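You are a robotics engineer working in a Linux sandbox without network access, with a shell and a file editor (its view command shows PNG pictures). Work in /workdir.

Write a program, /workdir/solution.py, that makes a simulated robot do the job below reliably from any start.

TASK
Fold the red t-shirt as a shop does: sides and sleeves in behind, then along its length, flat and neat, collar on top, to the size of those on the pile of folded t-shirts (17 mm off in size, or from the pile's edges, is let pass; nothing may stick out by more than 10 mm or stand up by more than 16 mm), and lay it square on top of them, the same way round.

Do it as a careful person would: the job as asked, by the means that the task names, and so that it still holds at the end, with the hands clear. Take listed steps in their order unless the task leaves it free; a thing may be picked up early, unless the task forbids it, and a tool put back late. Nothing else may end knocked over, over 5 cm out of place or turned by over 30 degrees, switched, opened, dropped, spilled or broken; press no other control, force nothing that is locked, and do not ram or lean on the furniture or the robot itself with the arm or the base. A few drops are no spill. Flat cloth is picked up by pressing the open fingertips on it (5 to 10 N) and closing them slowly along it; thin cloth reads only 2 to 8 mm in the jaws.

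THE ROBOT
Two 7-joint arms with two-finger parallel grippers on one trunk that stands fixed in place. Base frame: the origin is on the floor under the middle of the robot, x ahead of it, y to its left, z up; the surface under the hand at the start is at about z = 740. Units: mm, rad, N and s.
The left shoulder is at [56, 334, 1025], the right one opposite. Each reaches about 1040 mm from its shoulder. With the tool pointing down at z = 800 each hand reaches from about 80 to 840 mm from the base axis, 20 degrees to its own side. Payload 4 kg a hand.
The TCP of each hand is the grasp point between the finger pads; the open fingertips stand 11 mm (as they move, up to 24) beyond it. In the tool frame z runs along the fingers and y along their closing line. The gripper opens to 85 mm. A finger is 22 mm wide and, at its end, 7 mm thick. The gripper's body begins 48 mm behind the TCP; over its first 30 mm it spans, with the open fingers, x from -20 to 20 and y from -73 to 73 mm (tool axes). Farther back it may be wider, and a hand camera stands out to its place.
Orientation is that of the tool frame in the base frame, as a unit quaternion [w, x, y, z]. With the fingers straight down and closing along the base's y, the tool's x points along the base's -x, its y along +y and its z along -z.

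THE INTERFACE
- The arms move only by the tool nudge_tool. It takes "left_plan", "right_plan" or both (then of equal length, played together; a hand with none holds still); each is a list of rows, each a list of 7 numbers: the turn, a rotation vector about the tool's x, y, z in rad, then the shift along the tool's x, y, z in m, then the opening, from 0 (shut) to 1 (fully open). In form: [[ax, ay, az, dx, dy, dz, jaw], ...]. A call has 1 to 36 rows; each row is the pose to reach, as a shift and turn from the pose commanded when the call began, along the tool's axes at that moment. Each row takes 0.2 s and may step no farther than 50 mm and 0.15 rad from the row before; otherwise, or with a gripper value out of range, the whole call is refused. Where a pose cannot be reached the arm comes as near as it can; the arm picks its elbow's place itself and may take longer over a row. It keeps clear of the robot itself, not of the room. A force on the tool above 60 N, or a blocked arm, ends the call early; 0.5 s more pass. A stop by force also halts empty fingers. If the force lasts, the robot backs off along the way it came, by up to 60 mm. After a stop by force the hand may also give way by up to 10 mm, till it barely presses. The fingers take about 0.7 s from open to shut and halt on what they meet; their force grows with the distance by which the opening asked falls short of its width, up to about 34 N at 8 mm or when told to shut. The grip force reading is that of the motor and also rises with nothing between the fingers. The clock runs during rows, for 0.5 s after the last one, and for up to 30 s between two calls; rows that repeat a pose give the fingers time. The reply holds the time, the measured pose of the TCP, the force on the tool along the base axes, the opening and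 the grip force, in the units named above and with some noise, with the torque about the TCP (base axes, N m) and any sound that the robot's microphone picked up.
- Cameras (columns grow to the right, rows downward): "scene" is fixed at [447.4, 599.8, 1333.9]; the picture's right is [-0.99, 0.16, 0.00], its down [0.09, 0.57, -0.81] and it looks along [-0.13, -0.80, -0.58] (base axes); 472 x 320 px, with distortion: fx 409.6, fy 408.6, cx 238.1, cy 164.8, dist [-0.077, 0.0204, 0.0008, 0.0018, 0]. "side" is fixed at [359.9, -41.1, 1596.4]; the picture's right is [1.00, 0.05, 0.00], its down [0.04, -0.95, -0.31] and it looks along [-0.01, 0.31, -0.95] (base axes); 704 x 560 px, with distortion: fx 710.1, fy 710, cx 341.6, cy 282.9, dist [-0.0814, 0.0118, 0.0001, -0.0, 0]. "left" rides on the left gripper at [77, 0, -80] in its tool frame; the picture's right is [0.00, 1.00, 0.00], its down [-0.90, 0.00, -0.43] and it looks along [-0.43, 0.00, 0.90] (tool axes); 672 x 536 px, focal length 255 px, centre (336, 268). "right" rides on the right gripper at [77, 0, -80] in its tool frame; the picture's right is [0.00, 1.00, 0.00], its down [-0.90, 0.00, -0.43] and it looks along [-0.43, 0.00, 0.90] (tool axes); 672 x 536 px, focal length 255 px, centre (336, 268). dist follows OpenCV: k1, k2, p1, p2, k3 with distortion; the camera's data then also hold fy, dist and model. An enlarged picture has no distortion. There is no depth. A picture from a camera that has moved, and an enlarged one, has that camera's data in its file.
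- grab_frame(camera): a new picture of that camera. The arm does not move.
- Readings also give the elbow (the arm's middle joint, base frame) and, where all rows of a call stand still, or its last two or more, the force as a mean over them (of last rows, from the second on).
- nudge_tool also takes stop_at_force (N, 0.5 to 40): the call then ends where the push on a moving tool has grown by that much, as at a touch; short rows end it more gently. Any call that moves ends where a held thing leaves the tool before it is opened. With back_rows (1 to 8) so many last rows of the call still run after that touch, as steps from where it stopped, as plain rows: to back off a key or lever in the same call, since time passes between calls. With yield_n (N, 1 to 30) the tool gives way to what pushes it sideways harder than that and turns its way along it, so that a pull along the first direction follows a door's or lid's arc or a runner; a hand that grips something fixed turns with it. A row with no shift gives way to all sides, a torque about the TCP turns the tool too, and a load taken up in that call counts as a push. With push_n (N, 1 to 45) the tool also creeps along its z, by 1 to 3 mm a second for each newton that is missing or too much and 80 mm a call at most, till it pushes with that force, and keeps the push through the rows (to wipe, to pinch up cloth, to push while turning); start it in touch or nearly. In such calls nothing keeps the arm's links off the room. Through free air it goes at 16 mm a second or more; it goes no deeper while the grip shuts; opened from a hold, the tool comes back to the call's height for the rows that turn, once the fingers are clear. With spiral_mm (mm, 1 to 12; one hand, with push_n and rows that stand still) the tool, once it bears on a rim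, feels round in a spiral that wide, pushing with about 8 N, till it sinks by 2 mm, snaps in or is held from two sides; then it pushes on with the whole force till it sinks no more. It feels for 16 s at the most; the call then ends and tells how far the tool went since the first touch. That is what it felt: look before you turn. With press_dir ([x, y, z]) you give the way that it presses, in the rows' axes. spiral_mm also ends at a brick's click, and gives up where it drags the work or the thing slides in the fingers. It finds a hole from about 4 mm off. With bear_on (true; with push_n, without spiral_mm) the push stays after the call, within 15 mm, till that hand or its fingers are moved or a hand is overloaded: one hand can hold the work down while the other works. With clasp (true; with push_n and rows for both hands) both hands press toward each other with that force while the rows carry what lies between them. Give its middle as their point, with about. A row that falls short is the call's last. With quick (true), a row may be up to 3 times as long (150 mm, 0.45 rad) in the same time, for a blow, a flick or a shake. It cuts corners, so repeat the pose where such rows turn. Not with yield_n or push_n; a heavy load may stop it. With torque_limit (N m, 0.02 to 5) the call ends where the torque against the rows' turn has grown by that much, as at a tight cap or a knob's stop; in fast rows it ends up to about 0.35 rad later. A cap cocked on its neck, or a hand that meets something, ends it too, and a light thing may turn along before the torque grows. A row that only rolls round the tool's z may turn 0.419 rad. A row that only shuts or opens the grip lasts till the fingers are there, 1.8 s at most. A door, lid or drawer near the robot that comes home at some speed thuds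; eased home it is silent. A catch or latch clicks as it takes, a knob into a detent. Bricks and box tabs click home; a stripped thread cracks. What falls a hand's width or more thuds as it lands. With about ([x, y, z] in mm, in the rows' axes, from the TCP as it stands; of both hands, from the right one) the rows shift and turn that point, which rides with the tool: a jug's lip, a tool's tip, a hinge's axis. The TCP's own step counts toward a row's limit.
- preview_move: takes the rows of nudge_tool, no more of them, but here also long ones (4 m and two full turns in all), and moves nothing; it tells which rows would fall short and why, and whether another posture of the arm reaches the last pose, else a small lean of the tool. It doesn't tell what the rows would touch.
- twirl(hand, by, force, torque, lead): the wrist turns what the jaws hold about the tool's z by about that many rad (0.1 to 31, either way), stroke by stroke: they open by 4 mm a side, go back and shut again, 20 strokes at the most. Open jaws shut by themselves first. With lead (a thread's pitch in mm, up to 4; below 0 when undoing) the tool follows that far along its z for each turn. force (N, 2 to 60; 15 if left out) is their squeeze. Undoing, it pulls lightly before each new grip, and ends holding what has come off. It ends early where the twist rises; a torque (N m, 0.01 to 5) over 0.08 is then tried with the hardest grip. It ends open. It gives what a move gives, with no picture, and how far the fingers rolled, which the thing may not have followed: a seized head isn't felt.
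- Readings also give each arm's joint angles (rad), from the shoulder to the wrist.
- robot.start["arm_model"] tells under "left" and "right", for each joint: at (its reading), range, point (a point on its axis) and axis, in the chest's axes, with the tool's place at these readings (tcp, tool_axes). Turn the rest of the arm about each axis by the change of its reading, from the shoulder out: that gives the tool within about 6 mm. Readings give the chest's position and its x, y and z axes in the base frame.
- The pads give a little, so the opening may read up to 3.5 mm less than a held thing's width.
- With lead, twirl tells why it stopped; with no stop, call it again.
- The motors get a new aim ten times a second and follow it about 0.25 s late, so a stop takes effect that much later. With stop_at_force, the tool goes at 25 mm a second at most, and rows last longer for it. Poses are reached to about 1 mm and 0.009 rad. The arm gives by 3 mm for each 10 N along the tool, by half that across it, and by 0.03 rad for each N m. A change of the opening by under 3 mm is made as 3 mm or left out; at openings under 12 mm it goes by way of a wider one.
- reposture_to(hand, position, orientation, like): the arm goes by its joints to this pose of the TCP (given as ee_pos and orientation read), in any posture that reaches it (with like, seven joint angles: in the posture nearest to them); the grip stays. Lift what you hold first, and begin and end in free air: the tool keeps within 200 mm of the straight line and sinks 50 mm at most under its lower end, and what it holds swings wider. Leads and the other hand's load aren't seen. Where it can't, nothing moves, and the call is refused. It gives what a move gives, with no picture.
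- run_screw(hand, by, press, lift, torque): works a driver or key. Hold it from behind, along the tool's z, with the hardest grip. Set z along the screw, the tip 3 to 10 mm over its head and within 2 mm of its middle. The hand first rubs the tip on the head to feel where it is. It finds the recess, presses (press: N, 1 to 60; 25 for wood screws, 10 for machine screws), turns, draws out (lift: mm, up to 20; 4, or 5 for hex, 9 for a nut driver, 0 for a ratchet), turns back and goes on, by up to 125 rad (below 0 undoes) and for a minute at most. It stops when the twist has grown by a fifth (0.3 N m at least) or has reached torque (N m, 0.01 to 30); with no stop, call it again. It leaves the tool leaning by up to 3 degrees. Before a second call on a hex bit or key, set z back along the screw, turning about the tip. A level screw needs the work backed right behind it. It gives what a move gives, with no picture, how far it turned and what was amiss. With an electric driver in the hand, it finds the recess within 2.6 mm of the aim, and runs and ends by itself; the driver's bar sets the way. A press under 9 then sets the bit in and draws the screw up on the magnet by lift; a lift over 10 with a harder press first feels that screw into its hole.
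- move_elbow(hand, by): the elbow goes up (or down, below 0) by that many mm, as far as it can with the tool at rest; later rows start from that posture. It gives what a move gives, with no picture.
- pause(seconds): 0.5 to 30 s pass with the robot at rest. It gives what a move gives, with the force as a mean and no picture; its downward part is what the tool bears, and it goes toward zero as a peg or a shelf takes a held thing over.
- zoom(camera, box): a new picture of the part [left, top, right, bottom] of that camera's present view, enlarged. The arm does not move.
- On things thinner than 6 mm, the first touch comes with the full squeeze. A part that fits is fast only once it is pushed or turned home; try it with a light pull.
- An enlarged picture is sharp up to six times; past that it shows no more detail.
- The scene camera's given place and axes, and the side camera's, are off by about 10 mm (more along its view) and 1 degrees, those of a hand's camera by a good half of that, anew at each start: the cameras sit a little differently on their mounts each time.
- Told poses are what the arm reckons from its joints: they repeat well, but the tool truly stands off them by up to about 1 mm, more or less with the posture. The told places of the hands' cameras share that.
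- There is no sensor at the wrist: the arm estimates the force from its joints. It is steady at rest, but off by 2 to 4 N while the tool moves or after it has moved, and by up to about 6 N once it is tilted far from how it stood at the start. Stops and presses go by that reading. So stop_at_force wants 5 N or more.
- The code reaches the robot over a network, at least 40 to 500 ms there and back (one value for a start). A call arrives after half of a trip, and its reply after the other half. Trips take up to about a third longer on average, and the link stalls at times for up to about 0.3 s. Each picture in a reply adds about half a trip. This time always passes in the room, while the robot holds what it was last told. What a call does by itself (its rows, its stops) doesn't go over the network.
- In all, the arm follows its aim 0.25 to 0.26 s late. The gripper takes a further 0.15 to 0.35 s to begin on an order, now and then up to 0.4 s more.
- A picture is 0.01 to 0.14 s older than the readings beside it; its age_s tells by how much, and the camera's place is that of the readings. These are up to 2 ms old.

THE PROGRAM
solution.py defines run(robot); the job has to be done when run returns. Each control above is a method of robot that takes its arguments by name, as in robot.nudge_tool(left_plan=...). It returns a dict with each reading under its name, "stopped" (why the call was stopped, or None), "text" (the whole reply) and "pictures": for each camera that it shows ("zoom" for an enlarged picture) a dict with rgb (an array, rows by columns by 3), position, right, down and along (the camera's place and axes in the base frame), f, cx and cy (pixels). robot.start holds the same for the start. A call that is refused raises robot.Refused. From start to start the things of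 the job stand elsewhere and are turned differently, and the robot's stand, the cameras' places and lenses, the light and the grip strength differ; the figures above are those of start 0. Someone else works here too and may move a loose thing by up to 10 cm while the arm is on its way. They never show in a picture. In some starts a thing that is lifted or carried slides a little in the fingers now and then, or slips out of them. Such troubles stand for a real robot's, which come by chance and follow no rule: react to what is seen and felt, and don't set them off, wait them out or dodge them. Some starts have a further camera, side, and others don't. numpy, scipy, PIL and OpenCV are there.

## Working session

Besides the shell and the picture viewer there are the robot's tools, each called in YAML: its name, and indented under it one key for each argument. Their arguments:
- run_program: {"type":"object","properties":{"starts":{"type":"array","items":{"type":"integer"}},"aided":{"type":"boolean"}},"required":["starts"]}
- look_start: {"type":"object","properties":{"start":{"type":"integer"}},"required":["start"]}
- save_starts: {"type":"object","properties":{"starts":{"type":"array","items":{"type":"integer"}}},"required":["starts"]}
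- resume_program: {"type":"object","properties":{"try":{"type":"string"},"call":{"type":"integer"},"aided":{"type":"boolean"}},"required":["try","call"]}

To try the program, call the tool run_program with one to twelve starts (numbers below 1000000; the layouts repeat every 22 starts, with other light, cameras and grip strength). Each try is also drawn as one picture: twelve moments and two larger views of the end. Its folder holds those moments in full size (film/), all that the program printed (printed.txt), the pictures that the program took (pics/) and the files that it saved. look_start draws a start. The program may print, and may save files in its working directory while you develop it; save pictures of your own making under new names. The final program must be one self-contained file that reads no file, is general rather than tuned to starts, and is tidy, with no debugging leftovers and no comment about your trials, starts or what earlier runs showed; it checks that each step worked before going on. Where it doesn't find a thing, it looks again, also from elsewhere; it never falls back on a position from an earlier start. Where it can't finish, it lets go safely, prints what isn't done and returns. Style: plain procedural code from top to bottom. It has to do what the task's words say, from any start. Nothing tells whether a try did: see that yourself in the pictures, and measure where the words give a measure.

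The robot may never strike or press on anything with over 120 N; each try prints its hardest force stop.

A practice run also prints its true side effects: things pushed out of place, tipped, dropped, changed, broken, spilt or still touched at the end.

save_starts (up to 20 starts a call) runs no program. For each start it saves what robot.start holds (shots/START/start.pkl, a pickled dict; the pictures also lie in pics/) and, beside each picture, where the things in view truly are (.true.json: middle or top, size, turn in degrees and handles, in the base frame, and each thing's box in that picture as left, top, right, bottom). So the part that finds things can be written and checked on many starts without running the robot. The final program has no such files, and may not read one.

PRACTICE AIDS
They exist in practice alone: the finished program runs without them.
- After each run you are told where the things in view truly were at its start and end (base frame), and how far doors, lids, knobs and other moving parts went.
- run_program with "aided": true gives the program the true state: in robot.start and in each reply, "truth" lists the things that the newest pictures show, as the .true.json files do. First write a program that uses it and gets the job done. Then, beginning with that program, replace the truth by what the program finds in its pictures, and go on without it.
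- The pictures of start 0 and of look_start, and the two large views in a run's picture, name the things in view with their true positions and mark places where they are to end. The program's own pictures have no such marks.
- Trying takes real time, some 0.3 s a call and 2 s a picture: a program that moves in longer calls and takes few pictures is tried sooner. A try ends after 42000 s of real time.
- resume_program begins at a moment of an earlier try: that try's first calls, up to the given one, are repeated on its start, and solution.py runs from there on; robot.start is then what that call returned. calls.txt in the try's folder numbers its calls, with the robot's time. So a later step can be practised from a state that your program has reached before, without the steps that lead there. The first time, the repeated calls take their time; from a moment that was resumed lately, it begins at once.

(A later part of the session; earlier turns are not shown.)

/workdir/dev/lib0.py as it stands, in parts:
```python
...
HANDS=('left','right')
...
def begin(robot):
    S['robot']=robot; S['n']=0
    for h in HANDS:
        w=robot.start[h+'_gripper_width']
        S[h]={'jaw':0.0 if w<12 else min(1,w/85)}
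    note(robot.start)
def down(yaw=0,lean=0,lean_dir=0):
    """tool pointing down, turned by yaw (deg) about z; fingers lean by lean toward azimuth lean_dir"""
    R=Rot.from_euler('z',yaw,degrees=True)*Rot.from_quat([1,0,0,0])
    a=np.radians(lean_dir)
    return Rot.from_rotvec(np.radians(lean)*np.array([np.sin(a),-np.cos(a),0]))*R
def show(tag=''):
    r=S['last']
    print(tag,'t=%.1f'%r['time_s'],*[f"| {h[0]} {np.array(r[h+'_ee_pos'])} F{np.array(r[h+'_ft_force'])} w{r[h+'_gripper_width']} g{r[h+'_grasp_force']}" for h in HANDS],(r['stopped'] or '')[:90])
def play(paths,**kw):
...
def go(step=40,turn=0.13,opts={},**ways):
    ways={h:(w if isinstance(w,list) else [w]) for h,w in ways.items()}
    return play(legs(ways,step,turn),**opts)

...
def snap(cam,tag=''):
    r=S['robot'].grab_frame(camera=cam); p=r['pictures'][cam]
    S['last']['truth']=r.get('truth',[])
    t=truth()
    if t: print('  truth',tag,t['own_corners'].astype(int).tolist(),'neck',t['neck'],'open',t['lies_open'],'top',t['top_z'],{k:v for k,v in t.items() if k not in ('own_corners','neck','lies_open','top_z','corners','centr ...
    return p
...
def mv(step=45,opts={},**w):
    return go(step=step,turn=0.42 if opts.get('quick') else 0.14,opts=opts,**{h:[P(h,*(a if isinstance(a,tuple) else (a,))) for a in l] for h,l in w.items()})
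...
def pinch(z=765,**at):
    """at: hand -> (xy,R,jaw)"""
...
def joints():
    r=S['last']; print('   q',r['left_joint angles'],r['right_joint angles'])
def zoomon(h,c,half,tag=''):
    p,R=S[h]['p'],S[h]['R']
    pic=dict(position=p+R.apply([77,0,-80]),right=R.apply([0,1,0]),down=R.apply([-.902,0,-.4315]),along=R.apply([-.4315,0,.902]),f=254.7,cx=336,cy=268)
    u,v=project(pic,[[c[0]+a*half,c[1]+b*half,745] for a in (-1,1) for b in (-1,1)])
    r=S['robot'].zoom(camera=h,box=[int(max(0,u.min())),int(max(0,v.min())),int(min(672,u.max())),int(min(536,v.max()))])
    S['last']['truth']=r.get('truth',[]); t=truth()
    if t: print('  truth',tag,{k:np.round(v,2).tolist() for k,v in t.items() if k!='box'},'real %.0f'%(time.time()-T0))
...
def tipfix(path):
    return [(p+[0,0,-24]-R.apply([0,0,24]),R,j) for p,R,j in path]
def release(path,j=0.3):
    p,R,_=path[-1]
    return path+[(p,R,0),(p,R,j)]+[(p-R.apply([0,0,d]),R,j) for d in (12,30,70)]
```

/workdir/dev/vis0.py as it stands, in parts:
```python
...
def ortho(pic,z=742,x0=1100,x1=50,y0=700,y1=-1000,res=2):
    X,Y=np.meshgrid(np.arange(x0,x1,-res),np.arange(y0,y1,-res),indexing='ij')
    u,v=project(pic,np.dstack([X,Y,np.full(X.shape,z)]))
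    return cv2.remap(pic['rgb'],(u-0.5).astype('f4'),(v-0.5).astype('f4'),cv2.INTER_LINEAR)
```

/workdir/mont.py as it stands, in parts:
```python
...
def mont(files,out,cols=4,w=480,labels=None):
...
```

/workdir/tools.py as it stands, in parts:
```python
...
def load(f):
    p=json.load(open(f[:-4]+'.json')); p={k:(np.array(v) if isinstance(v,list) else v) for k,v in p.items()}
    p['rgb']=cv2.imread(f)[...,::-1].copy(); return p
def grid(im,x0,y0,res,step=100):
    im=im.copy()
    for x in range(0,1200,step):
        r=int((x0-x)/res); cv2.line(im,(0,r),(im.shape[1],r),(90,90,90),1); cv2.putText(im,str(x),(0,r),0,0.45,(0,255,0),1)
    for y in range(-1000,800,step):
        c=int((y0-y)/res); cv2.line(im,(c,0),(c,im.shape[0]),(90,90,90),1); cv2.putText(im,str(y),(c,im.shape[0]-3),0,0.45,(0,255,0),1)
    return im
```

```bash
cd /workdir && ls && ls dev runs | head -150 && cat dev/lib0.py dev/vis0.py
```

```text
__pycache__
dev
last.sh
mk.sh
mont.py
om.py
pics
runs
shots
solution.py
start0
tmp
tools.py
dev:
e1.py
e2.py
e3.py
e4.py
e5.py
e6.py
e7.py
lib0.py
vis0.py

runs:
003_start0
004_start0
005_start0
007_start0
007_start22
007_start44
007_start66
008_start0
008_start110
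008_start132
008_start154
008_start176
008_start198
008_start22
008_start220
008_start242
008_start44
008_start66
008_start88
009_start198
010_start198
011_start0
011_start110
011_start132
011_start154
011_start176
011_start198
011_start22
011_start220
011_start242
011_start44
011_start66
011_start88
import time, pickle
import numpy as np, cv2
from scipy.spatial.transform import Rotation as Rot, Slerp
np.set_printoptions(precision=1, suppress=True, linewidth=200)
HANDS=('left','right')
S={}
def rot(q): return Rot.from_quat([q[1],q[2],q[3],q[0]])
def note(r):
    S['last']=r
    for h in HANDS:
        if h+'_ee_pos' in r:
            S[h]['p']=np.array(r[h+'_ee_pos'],float); S[h]['R']=rot(r[h+'_orientation'])
    return r
def begin(robot):
    S['robot']=robot; S['n']=0
    for h in HANDS:
        w=robot.start[h+'_gripper_width']
        S[h]={'jaw':0.0 if w<12 else min(1,w/85)}
    note(robot.start)
def down(yaw=0,lean=0,lean_dir=0):
    """tool pointing down, turned by yaw (deg) about z; fingers lean by lean toward azimuth lean_dir"""
    R=Rot.from_euler('z',yaw,degrees=True)*Rot.from_quat([1,0,0,0])
    a=np.radians(lean_dir)
    return Rot.from_rotvec(np.radians(lean)*np.array([np.sin(a),-np.cos(a),0]))*R
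def show(tag=''):
    r=S['last']
    print(tag,'t=%.1f'%r['time_s'],*[f"| {h[0]} {np.array(r[h+'_ee_pos'])} F{np.array(r[h+'_ft_force'])} w{r[h+'_gripper_width']} g{r[h+'_grasp_force']}" for h in HANDS],(r['stopped'] or '')[:90])
def play(paths,**kw):
    n=len(next(iter(paths.values())))
    for i in range(0,n,36):
        args={}
        for h,path in paths.items():
            p0,R0=S[h]['p'],S[h]['R']
            args[h+'_plan']=[[*map(float,(R0.inv()*R).as_rotvec()),*map(float,R0.inv().apply(p-p0)/1000),float(j)] for p,R,j in path[i:i+36]]
            S[h]['jaw']=path[i:i+36][-1][2]
        r=note(S['robot'].nudge_tool(**args,**kw))
        for h in paths:
            e=np.linalg.norm(S[h]['p']-paths[h][i:i+36][-1][0])
            if e>10 and 'stop_at_force' not in kw: print('SHORT',h,round(e),[l[:250] for l in r['text'].split('\n') if not l.startswith(('left_','right_','chest','time_s'))])
        if r['stopped']: break
    return r
def legs(ways,step=40,turn=0.13):
    """ways: hand -> list of (p,R,jaw), None keeps"""
    cur={h:(S[h]['p'],S[h]['R'],S[h]['jaw']) for h in ways}
    out={h:[] for h in ways}
    for k in range(max(map(len,ways.values()))):
        nxt={}
        for h,w in ways.items():
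            t=tuple(w[min(k,len(w)-1)]); t=t+(None,)*(3-len(t))
            nxt[h]=(cur[h][0] if t[0] is None else np.array(t[0],float),cur[h][1] if t[1] is None else t[1],cur[h][2] if t[2] is None else t[2])
        st=step[k] if isinstance(step,(list,tuple)) else step
        n=max(1,*[int(np.ceil(max(np.linalg.norm(nxt[h][0]-cur[h][0])/st,(cur[h][1].inv()*nxt[h][1]).magnitude()/turn))) for h in ways])
        for h in ways:
            rv=(cur[h][1].inv()*nxt[h][1]).as_rotvec()
            for i in range(1,n+1):
                out[h].append((cur[h][0]+(nxt[h][0]-cur[h][0])*i/n,cur[h][1]*Rot.from_rotvec(rv*i/n),cur[h][2]+(nxt[h][2]-cur[h][2])*i/n))
        cur=nxt
    return out
def go(step=40,turn=0.13,opts={},**ways):
    ways={h:(w if isinstance(w,list) else [w]) for h,w in ways.items()}
    return play(legs(ways,step,turn),**opts)

def truth():
    for t in S['last'].get('truth',[]):
        if 'red' in t['name']: return {k:np.array(v) for k,v in t.items() if k!='name'}
def snap(cam,tag=''):
    r=S['robot'].grab_frame(camera=cam); p=r['pictures'][cam]
    S['last']['truth']=r.get('truth',[])
    t=truth()
    if t: print('  truth',tag,t['own_corners'].astype(int).tolist(),'neck',t['neck'],'open',t['lies_open'],'top',t['top_z'],{k:v for k,v in t.items() if k not in ('own_corners','neck','lies_open','top_z','corners','centre','box')},'real %.0f'%(time.time()-T0))
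    return p
T0=time.time()
FP={0:(397.9,229.7),22:(481.0,253.2),44:(515.2,362.0),66:(446.2,309.3),88:(431.3,331.3),110:(457.3,292.0),132:(432.8,328.7),154:(515.1,357.3),176:(498.7,380.7),198:(510.3,294.7),220:(521.0,299.3),242:(461.2,285.4)}
def variant(robot):
    p=robot.start['left_ee_pos']; return min(FP,key=lambda k:np.hypot(FP[k][0]-p[0],FP[k][1]-p[1]))//22

SH={'left':np.array([58,332,1025.]),'right':np.array([58,-332,1025.])}
def feasible(h,p,R):
    z=R.apply([0,0,1]); w=np.asarray(p)-310*z-SH[h]; d=np.linalg.norm(w)
    if not 270<d<715: return False
    u=w/d; up=np.array([0,0,1.])-u*u[2]; up/=np.linalg.norm(up)
    b=np.arccos((d*d+314**2-421**2)/(2*d*314))
    return (u*np.cos(b)-up*np.sin(b))@z>np.cos(np.radians(105))
def P(h,p,yaw=0,jaw=None):
    p=np.array(p,float); d=p-SH[h]; az=np.degrees(np.arctan2(d[1],d[0]))
    for lean in sorted(range(-40,75,2),key=abs):
        R=down(yaw,lean,az)
        if feasible(h,p,R): break
    else: print('INFEASIBLE',h,p); R=down(yaw)
    return (p,R,jaw)
def mv(step=45,opts={},**w):
    return go(step=step,turn=0.42 if opts.get('quick') else 0.14,opts=opts,**{h:[P(h,*(a if isinstance(a,tuple) else (a,))) for a in l] for h,l in w.items()})
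Q=dict(quick=True)
def pinch(z=765,**at):
    """at: hand -> (xy,R,jaw)"""
    go(step=110,turn=0.4,opts=Q,**{h:([*xy[:2],850],R,j) for h,(xy,R,j) in at.items()})
    a=legs({h:[([*xy[:2],z+14],),([*xy[:2],z],)] for h,(xy,R,j) in at.items()},step=[45,7],turn=0.14)
    for h,(xy,R,j) in at.items():
        p=a[h][-1][0]
        a[h]+=[(p,R,j),(p,R,0)]
    play(a); show('pinch')

def unit(v): return np.asarray(v,float)/np.linalg.norm(v)
def repost(h,p,yaw=0,lean=None):
    p,R,_=P(h,p,yaw)
    if lean is not None: R=down(yaw,lean,0)
    z=R.apply([0,0,1]); w=p-310*z-SH[h]; d=np.linalg.norm(w); az=np.arctan2(w[1],w[0]); s=1 if h=='right' else -1
    q4=np.arccos((d*d-421**2-314**2)/(2*421*314)); q2=np.arccos(w[2]/d)-np.arccos((d*d+421**2-314**2)/(2*d*421))
    like=[s*az,q2,0,q4,0,np.arccos(z[2])-q2-q4,s*(np.radians(yaw)-az)]
    q=R.as_quat(); r=note(S['robot'].reposture_to(hand=h,position=p.tolist(),orientation=[q[3],*q[:3]],like=[float(a) for a in like]))
    print('repost',h,np.round(like,2).tolist(),r[h+'_joint angles'],r['time_s'])
def joints():
    r=S['last']; print('   q',r['left_joint angles'],r['right_joint angles'])
def zoomon(h,c,half,tag=''):
    p,R=S[h]['p'],S[h]['R']
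    pic=dict(position=p+R.apply([77,0,-80]),right=R.apply([0,1,0]),down=R.apply([-.902,0,-.4315]),along=R.apply([-.4315,0,.902]),f=254.7,cx=336,cy=268)
    u,v=project(pic,[[c[0]+a*half,c[1]+b*half,745] for a in (-1,1) for b in (-1,1)])
    r=S['robot'].zoom(camera=h,box=[int(max(0,u.min())),int(max(0,v.min())),int(min(672,u.max())),int(min(536,v.max()))])
    S['last']['truth']=r.get('truth',[]); t=truth()
    if t: print('  truth',tag,{k:np.round(v,2).tolist() for k,v in t.items() if k!='box'},'real %.0f'%(time.time()-T0))
def arc(a,b,yaw,n,endlean,zend,k,startlean=0,z0=767):
    a,b=np.array(a,float),np.array(b,float)
    r=np.linalg.norm(b-a)/2; az=np.degrees(np.arctan2(*(a-b)[::-1])); path=[]
    for t in np.linspace(0,np.pi,n+1)[1:]:
        xy=(a+b)/2+(a-b)/2*np.cos(t)
        path.append((np.array([*xy,z0+k*r*np.sin(t)+(zend-z0)*t/np.pi]),down(yaw,startlean+(endlean-startlean)*t/np.pi,az),0))
    return path
def tipfix(path):
    return [(p+[0,0,-24]-R.apply([0,0,24]),R,j) for p,R,j in path]
def release(path,j=0.3):
    p,R,_=path[-1]
    return path+[(p,R,0),(p,R,j)]+[(p-R.apply([0,0,d]),R,j) for d in (12,30,70)]
def project(pic,P):
    d=np.asarray(P,float)-pic['position']; z=d@pic['along']; zz=np.maximum(z,1)
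    x=d@pic['right']/zz; y=d@pic['down']/zz; ok=z>1
    if pic.get('dist') is not None:
        k1,k2,p1,p2,k3=pic['dist']; r2=x*x+y*y; k=1+r2*(k1+r2*(k2+r2*k3)); ok=ok&(r2<1.5)
        x,y=x*k+2*p1*x*y+p2*(r2+2*x*x),y*k+p1*(r2+2*y*y)+2*p2*x*y
    return np.where(ok,pic['f']*x+pic['cx'],-1e4),np.where(ok,pic.get('fy',pic['f'])*y+pic['cy'],-1e4)
def ortho(pic,z=742,x0=1100,x1=50,y0=700,y1=-1000,res=2):
    X,Y=np.meshgrid(np.arange(x0,x1,-res),np.arange(y0,y1,-res),indexing='ij')
    u,v=project(pic,np.dstack([X,Y,np.full(X.shape,z)]))
    return cv2.remap(pic['rgb'],(u-0.5).astype('f4'),(v-0.5).astype('f4'),cv2.INTER_LINEAR)
```

```bash
cd /workdir && cat dev/e7.py; cat mk.sh om.py tools.py mont.py last.sh
```

```text
def look(tag,c=(520,130),half=300):
    mv(120,Q,left=[([450,480,1000],S.get('yl',0))],right=[([450,-100,1000],S.get('yr',0)/2)])
    go(step=120,turn=0.42,opts=Q,right=([c[0]-50,c[1]-30,1150],down(0,16,20),1.0)); zoomon('right',c,half,tag)
def letgo():
    play({h:[(S[h]['p'],S[h]['R'],0.4)]+[(S[h]['p']+[0,0,d],S[h]['R'],0.4) for d in (30,75)] for h in HANDS})
def main(robot):
    begin(robot); v=variant(robot); print('variant',v,time.ctime())
    j=0.35
    repost('right',[500,-300,1000]); repost('left',[450,150,950])
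    pinch(left=([340,100],down(0),j))
    mv(48,{},left=[[400,60,1000],[480,-50,1230],[480,-50,1230],[480,-50,1190],[480,380,790]],right=[[500,-300,1000]]*4+[[420,0,1100]]); snap('right','one')
    c=truth()['own_corners']
    q=c[1][:2]+unit(S['left']['p'][:2]-c[1][:2])*12
    w=np.linalg.norm(q-S['left']['p'][:2])/2+15
    pinch(right=(q,down(0),j))
    d=np.array([.866,-.5]); e=np.array([.5,.866]); c1=np.array([630,130]); c0=c1-340*d
    path=lambda s:[([480,160+s*w,1080],0),([*(c0+s*w*e),1090],-30),([*(c0+s*w*e),1090],-30),([*(c1+s*w*e),785],-30)]
    mv(70,Q,left=path(1),right=path(-1)); show('diag'); joints()
    letgo(); look('diag')
    t=truth(); c=t['own_corners'][:,:2]
    # frame of side B
    u=unit(c[2]-c[1]); n=np.array([-u[1],u[0]]); n*=-np.sign(n@(t['centre'][:2]-c[1]))
    a=np.arctan2(92,340); et=-(u*np.cos(a)-n*np.sin(a)); es=n*np.cos(a)+u*np.sin(a)
    cp=np.array([(232,108),(214,138),(190,85)][v%3]); hp=np.array([147,420])
    qc=c[2]+(cp[0]-249)*es+(cp[1]-97)*et; qh=c[1]+(hp[0]-157)*es+(hp[1]-437)*et
    psi=np.degrees(np.arctan2(-et[1],-et[0]))-90; print('psi',psi)
    mv(120,Q,left=[([*qc,950],psi+90)],right=[([*qh,950],psi-90)])
    pinch(left=(qc,down(psi+90),0.4),right=(qh,down(psi-90),0.4)); joints()
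    span=hp[1]-cp[1]+[0,15][(v//3)%2]; flat=v<6
    yr=-90; xf=400; A={'left':cp[0]-92,'right':hp[0]-92}; Y={'left':yr+span,'right':yr}; W={'left':90,'right':-90}
    S['yl'],S['yr']=90,-90
    th=np.radians(8 if flat else 25)
    mv(48,{},**{h:[([560,Y[h],1080+A[h]],W[h]),([740,Y[h],1130+A[h]],W[h]),([765,Y[h],1125+A[h]],W[h]),([770,Y[h],1110+A[h]],W[h]),([560,Y[h],890+A[h]*0.8],W[h]),([xf-A[h]*np.cos(th),Y[h],767+A[h]*np.sin(th)],W[h])] for h in HANDS}); show('laid'); joints()
    if flat: letgo()
    else:
        el=[0,40][v%2]
        play({h:release(tipfix([(np.array([xf-A[h]*np.cos(t),Y[h],767+0.9*A[h]*np.sin(t)+10*t/np.pi]),down(W[h],el*(t-th)/(np.pi-th),180),0) for t in np.linspace(th,np.pi,11)[1:]])) for h in HANDS})
    look('side',(500,100),280)
def run(robot):
    try: main(robot)
    except Exception: import traceback; traceback.print_exc(file=__import__('sys').stdout)
    print("\n"*3000)
#!/bin/bash
cat dev/lib0.py dev/vis0.py dev/$1.py > solution.py; python3 -m py_compile solution.py; date
from tools import *
import re
# om.py RUN x0 x1 y0 y1 width cols : ortho montage of all pictures of a run
run=sys.argv[1]; x0,x1,y0,y1,w,cols=map(int,sys.argv[2:8])
ims=[];lab=[]
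for d in sorted(glob.glob(f'runs/{run}'),key=lambda s:int(re.findall(r'\d+',s)[-1])):
    for f in sorted(glob.glob(d+'/pics/*.png')):
        if '/000_' in f: continue
        ims.append(ortho(load(f),743,x0,x1,y0,y1,1)[...,::-1].copy()); lab.append(d.split('start')[-1]+' '+f.split('/')[-1][:3])
mont(ims,'tmp/m.jpg',cols,w,lab)
import json,pickle,glob,os,sys,numpy as np,cv2
from mont import mont
np.set_printoptions(precision=1, suppress=True, linewidth=200)
exec(open('/workdir/dev/vis0.py').read())
def load(f):
    p=json.load(open(f[:-4]+'.json')); p={k:(np.array(v) if isinstance(v,list) else v) for k,v in p.items()}
    p['rgb']=cv2.imread(f)[...,::-1].copy(); return p
def grid(im,x0,y0,res,step=100):
    im=im.copy()
    for x in range(0,1200,step):
        r=int((x0-x)/res); cv2.line(im,(0,r),(im.shape[1],r),(90,90,90),1); cv2.putText(im,str(x),(0,r),0,0.45,(0,255,0),1)
    for y in range(-1000,800,step):
        c=int((y0-y)/res); cv2.line(im,(c,0),(c,im.shape[0]),(90,90,90),1); cv2.putText(im,str(y),(c,im.shape[0]-3),0,0.45,(0,255,0),1)
    return im
import sys,cv2,numpy as np
def mont(files,out,cols=4,w=480,labels=None):
    ims=[]
    for i,f in enumerate(files):
        im=cv2.imread(f) if isinstance(f,str) else f
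        h=int(im.shape[0]*w/im.shape[1]); im=cv2.resize(im,(w,h),interpolation=cv2.INTER_AREA)
        cv2.putText(im,(labels[i] if labels else (f[-24:] if isinstance(f,str) else str(i))),(3,14),0,0.45,(0,255,255),1); ims.append(im)
    H=max(i.shape[0] for i in ims)
    ims=[np.pad(i,((0,H-i.shape[0]),(0,0),(0,0))) for i in ims]
    while len(ims)%cols: ims.append(ims[0]*0)
    cv2.imwrite(out,np.vstack([np.hstack(ims[i:i+cols]) for i in range(0,len(ims),cols)]))
if __name__=='__main__':
    mont(sys.argv[4:],sys.argv[1],int(sys.argv[2]),int(sys.argv[3]))
#!/bin/bash
# montage of the newest run's own pictures
rm -f tmp/m.jpg; d=$(ls -d runs/* | sort -V | tail -1); echo $d; date; cut -c1-${3:-330} $d/printed.txt
python3 mont.py tmp/m.jpg ${1:-3} ${2:-500} $(ls $d/pics/*.png | grep -v /000_)
```

View /workdir/start0/pics/000_scene.png

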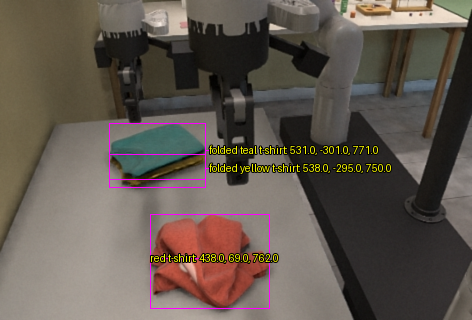

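View /workdir/start0/pics/000_side.png

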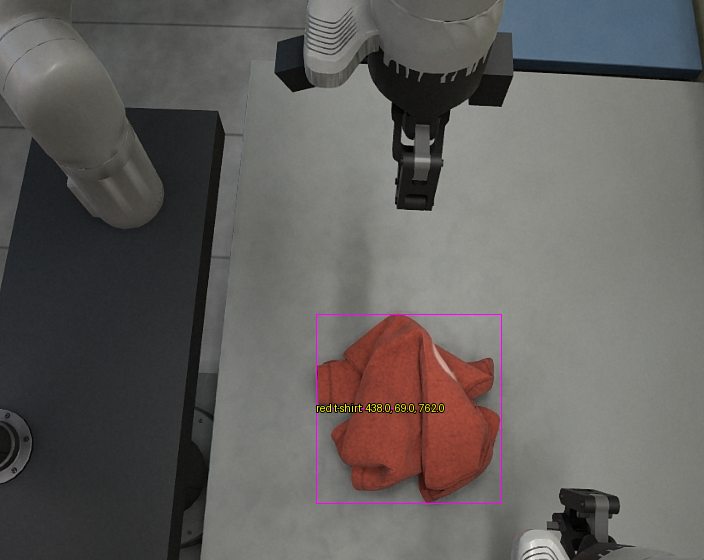

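```bash
cd /workdir && python3 om.py '011_*' 900 200 550 -200 330 6; cat runs/011_start44/printed.txt | cut -c1-400 | head -40; cat runs/011_start44/calls.txt | cut -c1-150; cat shots/0/pics/000_side.true.json
```

```text
variant 2 Sun Jan  3 06:00:22 2027
repost right [0.07, 0.36, 0.0, 1.56, 0.0, 1.22, -0.07] [0.066, 0.354, 0.005, 1.574, -0.005, 1.211, -0.056] 8.2
repost left [0.43, 0.39, 0.0, 1.7, 0.0, 1.06, -0.43] [0.417, 0.38, -0.012, 1.712, 0.002, 1.047, -0.429] 18.2
pinch t=23.2 | l [341.4  99.1 768.3] F[1.2 0.  8.2] w4.5 g22.8 | r [ 500.1 -299.8  999.9] F[ 0.5  0.7 -0.2] w85.0 g0.1 
  truth one [[509, 209, 742], [404, 75, 742], [492, 3, 743], [474, 377, 748]] neck [549. 187. 749.] open 0.39 top 777.0 {} real 235
pinch t=38.1 | l [480.1 380.2 788.3] F[0.6 0.6 0. ] w4.5 g23.1 | r [407.9  88.9 770.4] F[0.8 2.6 8.8] w2.8 g9.0 
diag t=42.7 | l [714.  273.6 785. ] F[-0.9 -0.2  0.5] w4.5 g22.9 | r [545.2 -15.3 779.5] F[-0.1  1.7  0. ] w2.4 g8.0 
   q [0.016, 1.089, -0.183, 0.913, 0.178, 1.155, 0.351] [0.712, 0.922, 0.269, 1.325, -0.264, 0.941, -0.911]
  truth diag {'centre': [554.0, 168.0, 750.0], 'corners': [[347.0, 106.0, 743.0], [559.0, -26.0, 744.0], [754.0, 225.0, 767.0], [495.0, 305.0, 748.0]], 'top_z': 784.0, 'own_corners': [[475.0, 194.0, 748.0], [453.0, 10.0, 744.0], [350.0, 117.0, 742.0], [726.0, 215.0, 772.0]], 'lies_open': 0.53, 'neck': [512.0, 302.0, 742.0]} real 598
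psi 28.76779993966049
pinch t=62.9 | l [396.3 156.  766.8] F[0.4 1.3 3.3] w2.4 g4.8 | r [454.   30.1 765.7] F[1.2 1.5 2.6] w2.1 g22.1 
   q [1.038, 0.771, 0.819, 2.105, -0.934, 0.681, -1.649] [0.925, 0.862, 0.316, 1.539, -0.333, 0.791, -1.545]
laid t=69.7 | l [301.5 245.2 779.1] F[-1.  -0.9 -0.3] w2.4 g4.6 | r [344.5 -90.9 774.4] F[-0.1  1.5  0.3] w1.8 g22.8 
   q [0.757, 0.539, 0.571, 2.445, -0.827, 0.387, -1.025] [0.97, 0.63, 0.38, 2.11, -0.485, 0.489, -1.794]
  truth side {'centre': [481.0, 125.0, 744.0], 'corners': [[291.0, 255.0, 763.0], [337.0, -108.0, 749.0], [634.0, -94.0, 742.0], [722.0, 239.0, 748.0]], 'top_z': 766.0, 'own_corners': [[633.0, -93.0, 753.0], [339.0, -103.0, 758.0], [316.0, 240.0, 741.0], [722.0, 239.0, 748.0]], 'lies_open': 0.94, 'neck': [471.0, 321.0, 742.0]} real 835

























1 8.2 s reposture_to
2 18.2 s reposture_to
3 19.8 s nudge_tool
4 23.2 s nudge_tool
5 29.5 s nudge_tool
6 29.8 s grab_frame
7 31.4 s nudge_tool
8 38.1 s nudge_tool
9 42.7 s nudge_tool
10 44.6 s nudge_tool
11 47.1 s nudge_tool
12 49.0 s nudge_tool
13 49.2 s zoom
14 53.4 s nudge_tool
15 55.7 s nudge_tool
16 62.9 s nudge_tool
17 69.7 s nudge_tool
18 71.7 s nudge_tool
19 73.2 s nudge_tool
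20 75.3 s nudge_tool
21 75.5 s zoom
{"time_s": 0.0, "things": [{"name": "red t-shirt", "centre": [438.0, 69.0, 762.0], "corners": [[319.0, 115.0, 755.0], [375.0, -24.0, 742.0], [529.0, 29.0, 750.0], [419.0, 182.0, 760.0]], "top_z": 810.0, "own_corners": [[389.0, 51.0, 745.0], [405.0, 64.0, 742.0], [487.0, 21.0, 741.0], [338.0, 126.0, 741.0]], "lies_open": 0.23, "neck": [475.0, 122.0, 742.0], "box": [316, 314, 501, 503]}, {"name": "folded teal t-shirt", "centre": [531.0, -301.0, 771.0], "size": [189.0, 229.0, 21.0], "yaw": -65.0, "tilt": 0, "foot_top_z": [761.0, 782.0]}, {"name": "folded yellow t-shirt", "centre": [538.0, -295.0, 750.0], "size": [189.0, 229.0, 21.0], "yaw": -68.0, "tilt": 0, "foot_top_z": [738.0, 762.0]}]}
```

View /workdir/tmp/m.jpg

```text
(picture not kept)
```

```bash
cd /workdir && cat > ov.py <<'E'
from tools import *
# ov.py x0 x1 y0 y1 z cols width files... : gridded ortho views
x0,x1,y0,y1,z,cols,w=map(int,sys.argv[1:8])
ims=[]
for f in sys.argv[8:]:
    res=(y0-y1)/w
    ims.append(grid(ortho(load(f),z,x0,x1,y0,y1,res)[...,::-1].copy(),x0,y0,res,100))
mont(ims,'tmp/m.jpg',cols,w,[f.replace('runs/','').replace('/pics','')[:-4] for f in sys.argv[8:]])
E
python3 ov.py 780 240 400 -160 743 1 840 runs/011_start44/pics/031*.png
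python3 - <<'E'
import json,glob
for s in range(22):
    d={}
    for f in glob.glob(f'/workdir/shots/{s}/pics/*.true.json'):
        for t in json.load(open(f))['things']: d[t['name']]=t
    t=d.get('folded teal t-shirt'); r=d['red t-shirt']
    print(s,r['centre'][:2],t and t['centre'][:2],t and t['yaw']+90, t and round(((t['centre'][0]-58)**2+(t['centre'][1]-332)**2)**.5))
E
```

```text
0 [438.0, 69.0] [531.0, -301.0] 25.0 790
1 [601.0, -105.0] [638.0, -524.0] 21.0 1034
2 [540.0, 145.0] [587.0, -322.0] -2.0 841
3 [553.0, 156.0] [441.0, -292.0] -18.0 732
4 [546.0, -129.0] [576.0, -537.0] 27.0 1012
5 [610.0, 16.0] [540.0, -384.0] -24.0 863
6 [564.0, -197.0] [529.0, -536.0] 14.0 988
7 [580.0, 66.0] [638.0, -275.0] -24.0 840
8 [477.0, -17.0] [386.0, -342.0] 17.0 750
9 [454.0, -148.0] [580.0, -483.0] -20.0 968
10 [552.0, -36.0] [449.0, -464.0] 1.0 887
11 [625.0, -95.0] [676.0, -420.0] 22.0 973
12 [518.0, -172.0] [465.0, -430.0] 32.0 864
13 [618.0, -124.0] [545.0, -408.0] -23.0 886
14 [494.0, -371.0] [497.0, -727.0] -25.0 1146
15 [523.0, -53.0] [611.0, -383.0] 22.0 904
16 [627.0, -117.0] [664.0, -405.0] -2.0 954
17 [586.0, -8.0] [537.0, -431.0] -7.0 901
18 [658.0, -118.0] [636.0, -457.0] 11.0 978
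19 [549.0, -81.0] [566.0, -488.0] 7.0 965
20 [562.0, 15.0] [526.0, -443.0] -16.0 905
21 [579.0, 23.0] [572.0, -369.0] 9.0 869
```

View /workdir/tmp/m.jpg

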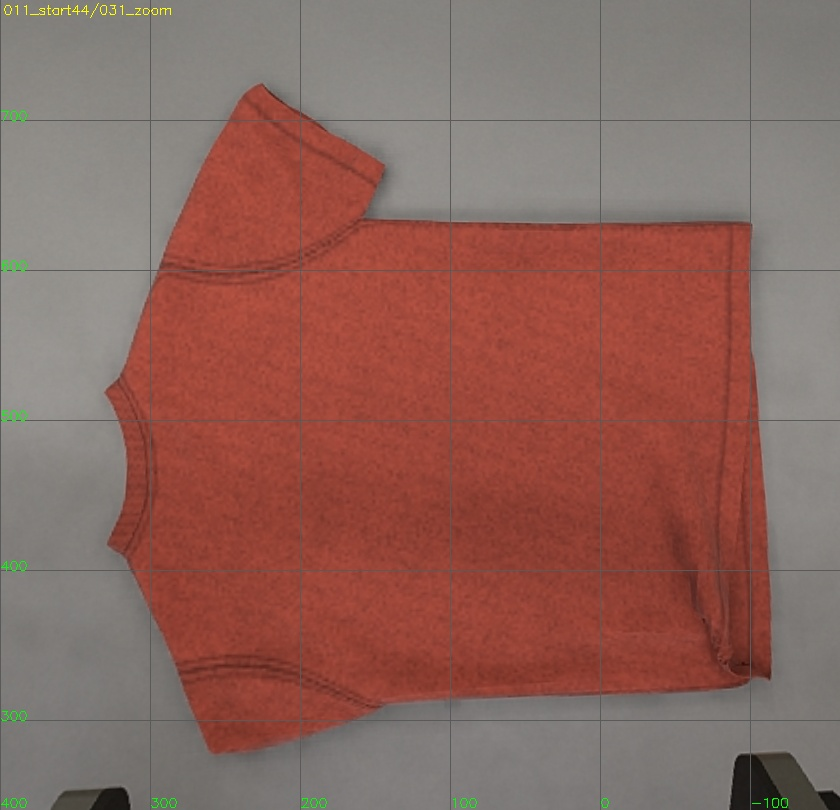

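```bash
cd /workdir && cat >> dev/lib0.py <<'E'
def look2(tag,c=(520,130),half=300,h='right'):
    o='left' if h=='right' else 'right'; s=1 if h=='right' else -1
    go(step=120,turn=0.42,opts=Q,**{o:([450,c[1]+s*380,1000],down(s*45)),h:([c[0]-50,c[1]-s*30,1100],down(0,16,s*20),1.0)}); zoomon(h,c,half,tag)
def foldpath(a,b,yaw,l0,l1,k=0.85,zend=10,n=10,z0=767,extra=None):
    a,b=np.array(a,float),np.array(b,float); r=np.linalg.norm(b-a)/2; az=np.degrees(np.arctan2(*(a-b)[::-1])); path=[]
    for t in np.linspace(0,np.pi,n+1)[1:]:
        xy=(a+b)/2+(a-b)/2*np.cos(t); R=down(yaw,l0+(l1-l0)*t/np.pi,az)
        if extra is not None: R=extra*R
        path.append((np.array([*xy,z0+k*r*np.sin(t)+zend*t/np.pi]),R,0))
    return tipfix(path)
def run(robot):
    try: main(robot)
    except Exception: import traceback; traceback.print_exc(file=__import__('sys').stdout)
    print("\n"*3000)
E
cat > dev/e8.py <<'E'
def main(robot):
    begin(robot); print(time.ctime())
    mv(120,Q,left=[([600,250,950],90)],right=[([560,-100,950],-90)])
    a={'left':(685,200),'right':(624,-85)}; W={'left':90,'right':-90}
    pinch(**{h:(a[h],down(W[h]),0.35) for h in HANDS}); joints()
    play({h:release(foldpath(a[h],(2*570-a[h][0],a[h][1]),W[h],0,35,zend=8)) for h in HANDS}); show('far')
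    look2('far',(480,110),260)
    a={'left':(292,235),'right':(332,-85)}; W={'left':0,'right':0}
    mv(120,Q,left=[([330,250,950],0)],right=[([380,-100,950],0)])
    pinch(**{h:(a[h],down(W[h]),0.35) for h in HANDS}); joints()
    play({h:release(foldpath(a[h],(2*376-a[h][0],a[h][1]),W[h],0,40,zend=16)) for h in HANDS}); show('near')
    look2('near',(480,110),260); snap('scene')
E
./mk.sh e8
```

```text
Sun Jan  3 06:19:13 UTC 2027
```

resume_program:
  try: "011_start44"
  call: 21
  aided: true

```text
start 44: the program ran to its end; ended at 117 s after 13 calls; force stops 0; side effects: none; picture: runs/012_start44/film.png
truly, at the start (base frame, mm): red t-shirt middle [438.0, 69.0, 762.0], its own corners (two of the hem, then the upper outer ends) [[389.0, 51.0, 745.0], [405.0, 64.0, 742.0], [487.0, 21.0, 741.0], [338.0, 127.0, 741.0]], the middle of its top edge [475.0, 123.0, 742.0], 23% lying open; folded teal t-shirt middle [531.0, -301.0, 771.0], turned -65.0 degrees; folded yellow t-shirt middle [538.0, -295.0, 750.0], turned -68.0 degrees
truly, at the end (base frame, mm): red t-shirt middle [481.0, 122.0, 749.0], its own corners (two of the hem, then the upper outer ends) [[498.0, -93.0, 762.0], [425.0, -82.0, 759.0], [488.0, 228.0, 760.0], [431.0, 222.0, 759.0]], the middle of its top edge [485.0, 317.0, 742.0], 46% lying open
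```

```bash
cd /workdir && cat > last.sh <<'E'
#!/bin/bash
# last.sh x0 x1 y0 y1 z cols w : newest run's text, ortho zooms and raw others
d=$(ls -d runs/* | sort -V | tail -1); echo $d; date; grep -v '^$' $d/printed.txt | cut -c1-330
python3 - "$d" "$@" <<'P'
import sys
from tools import *
d=sys.argv[1]; x0,x1,y0,y1,z,cols,w=map(int,sys.argv[2:9]); ims=[];lab=[]
for f in sorted(glob.glob(d+'/pics/*.png')):
    if '/000_' in f: continue
    p=load(f); res=(y0-y1)/w
    ims.append(grid(ortho(p,z,x0,x1,y0,y1,res)[...,::-1].copy(),x0,y0,res) if p['along'][2]<-0.8 else p['rgb'][...,::-1].copy()); lab.append(f.split('/')[-1])
mont(ims,'tmp/m.jpg',cols,w,lab)
P
E
./last.sh 700 300 380 -160 748 3 640
```

```text
runs/012_start44
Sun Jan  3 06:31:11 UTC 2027
Sun Jan  3 06:26:22 2027
pinch t=87.4 | l [686.  199.7 766.9] F[-0.9  0.7  3.9] w3.1 g5.0 | r [623.6 -83.4 767. ] F[-0.6  1.2  2.7] w3.1 g22.7 
   q [0.511, 1.143, 0.766, 1.056, -0.742, 1.192, -1.372] [0.513, 1.004, 0.225, 1.169, -0.23, 0.991, -1.836]
SHORT left 51 ['left hand out of reach, approached as far as the arm can: row 14 (row 14: joint 4 at its end (1 is at the shoulder); short by 10.0 mm and 0.0 rad)', "left joints allow a turn about the tool's z of: [4.014, -2.443]", "right joints allow a turn about the tool's z of: [1.92, -6.283]"]
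SHORT right 42 ['left hand out of reach, approached as far as the arm can: row 14 (row 14: joint 4 at its end (1 is at the shoulder); short by 10.0 mm and 0.0 rad)', "left joints allow a turn about the tool's z of: [4.014, -2.443]", "right joints allow a turn about the tool's z of: [1.92, -6.283]"]
far t=95.2 | l [430.1 199.  786.5] F[-1.3  0.7 -0.1] w25.2 g0.0 | r [485.2 -86.5 793.5] F[-0.4 -0.8 -1.6] w25.2 g0.1 
  truth far {'centre': [448.0, 121.0, 746.0], 'corners': [[287.0, 245.0, 748.0], [337.0, -108.0, 749.0], [559.0, -102.0, 753.0], [555.0, 316.0, 746.0]], 'top_z': 765.0, 'own_corners': [[504.0, -96.0, 762.0], [340.0, -103.0, 757.0], [316.0, 239.0, 741.0], [405.0, 225.0, 753.0]], 'lies_open': 0.68, 'neck': [475.0, 319.0, 742.0]} r
pinch t=109.2 | l [291.8 232.9 766.8] F[-0.2 -0.6  7. ] w6.3 g9.9 | r [333.  -84.2 766.3] F[-0.7  1.6  5.8] w2.8 g4.3 
   q [-0.447, 1.285, -1.517, 2.468, -1.705, -1.309, 1.14] [0.829, 0.623, 0.131, 2.129, -0.19, 0.394, -0.55]
near t=113.4 | l [520.9 236.1 828.5] F[ 0.  -1.  -0.9] w25.5 g0.2 | r [480.3 -84.9 829.5] F[ 1.3  1.8 -0.7] w25.5 g0.0 
  truth near {'centre': [481.0, 122.0, 749.0], 'corners': [[395.0, -100.0, 758.0], [554.0, -100.0, 753.0], [565.0, 312.0, 744.0], [432.0, 328.0, 742.0]], 'top_z': 788.0, 'own_corners': [[498.0, -93.0, 762.0], [425.0, -82.0, 759.0], [488.0, 228.0, 760.0], [431.0, 222.0, 759.0]], 'lies_open': 0.46, 'neck': [485.0, 317.0, 742.0]} r
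  truth  [[498, -93, 762], [425, -82, 759], [488, 228, 760], [431, 222, 759]] neck [485. 317. 742.] open 0.46 top 788.0 {} real 682
```

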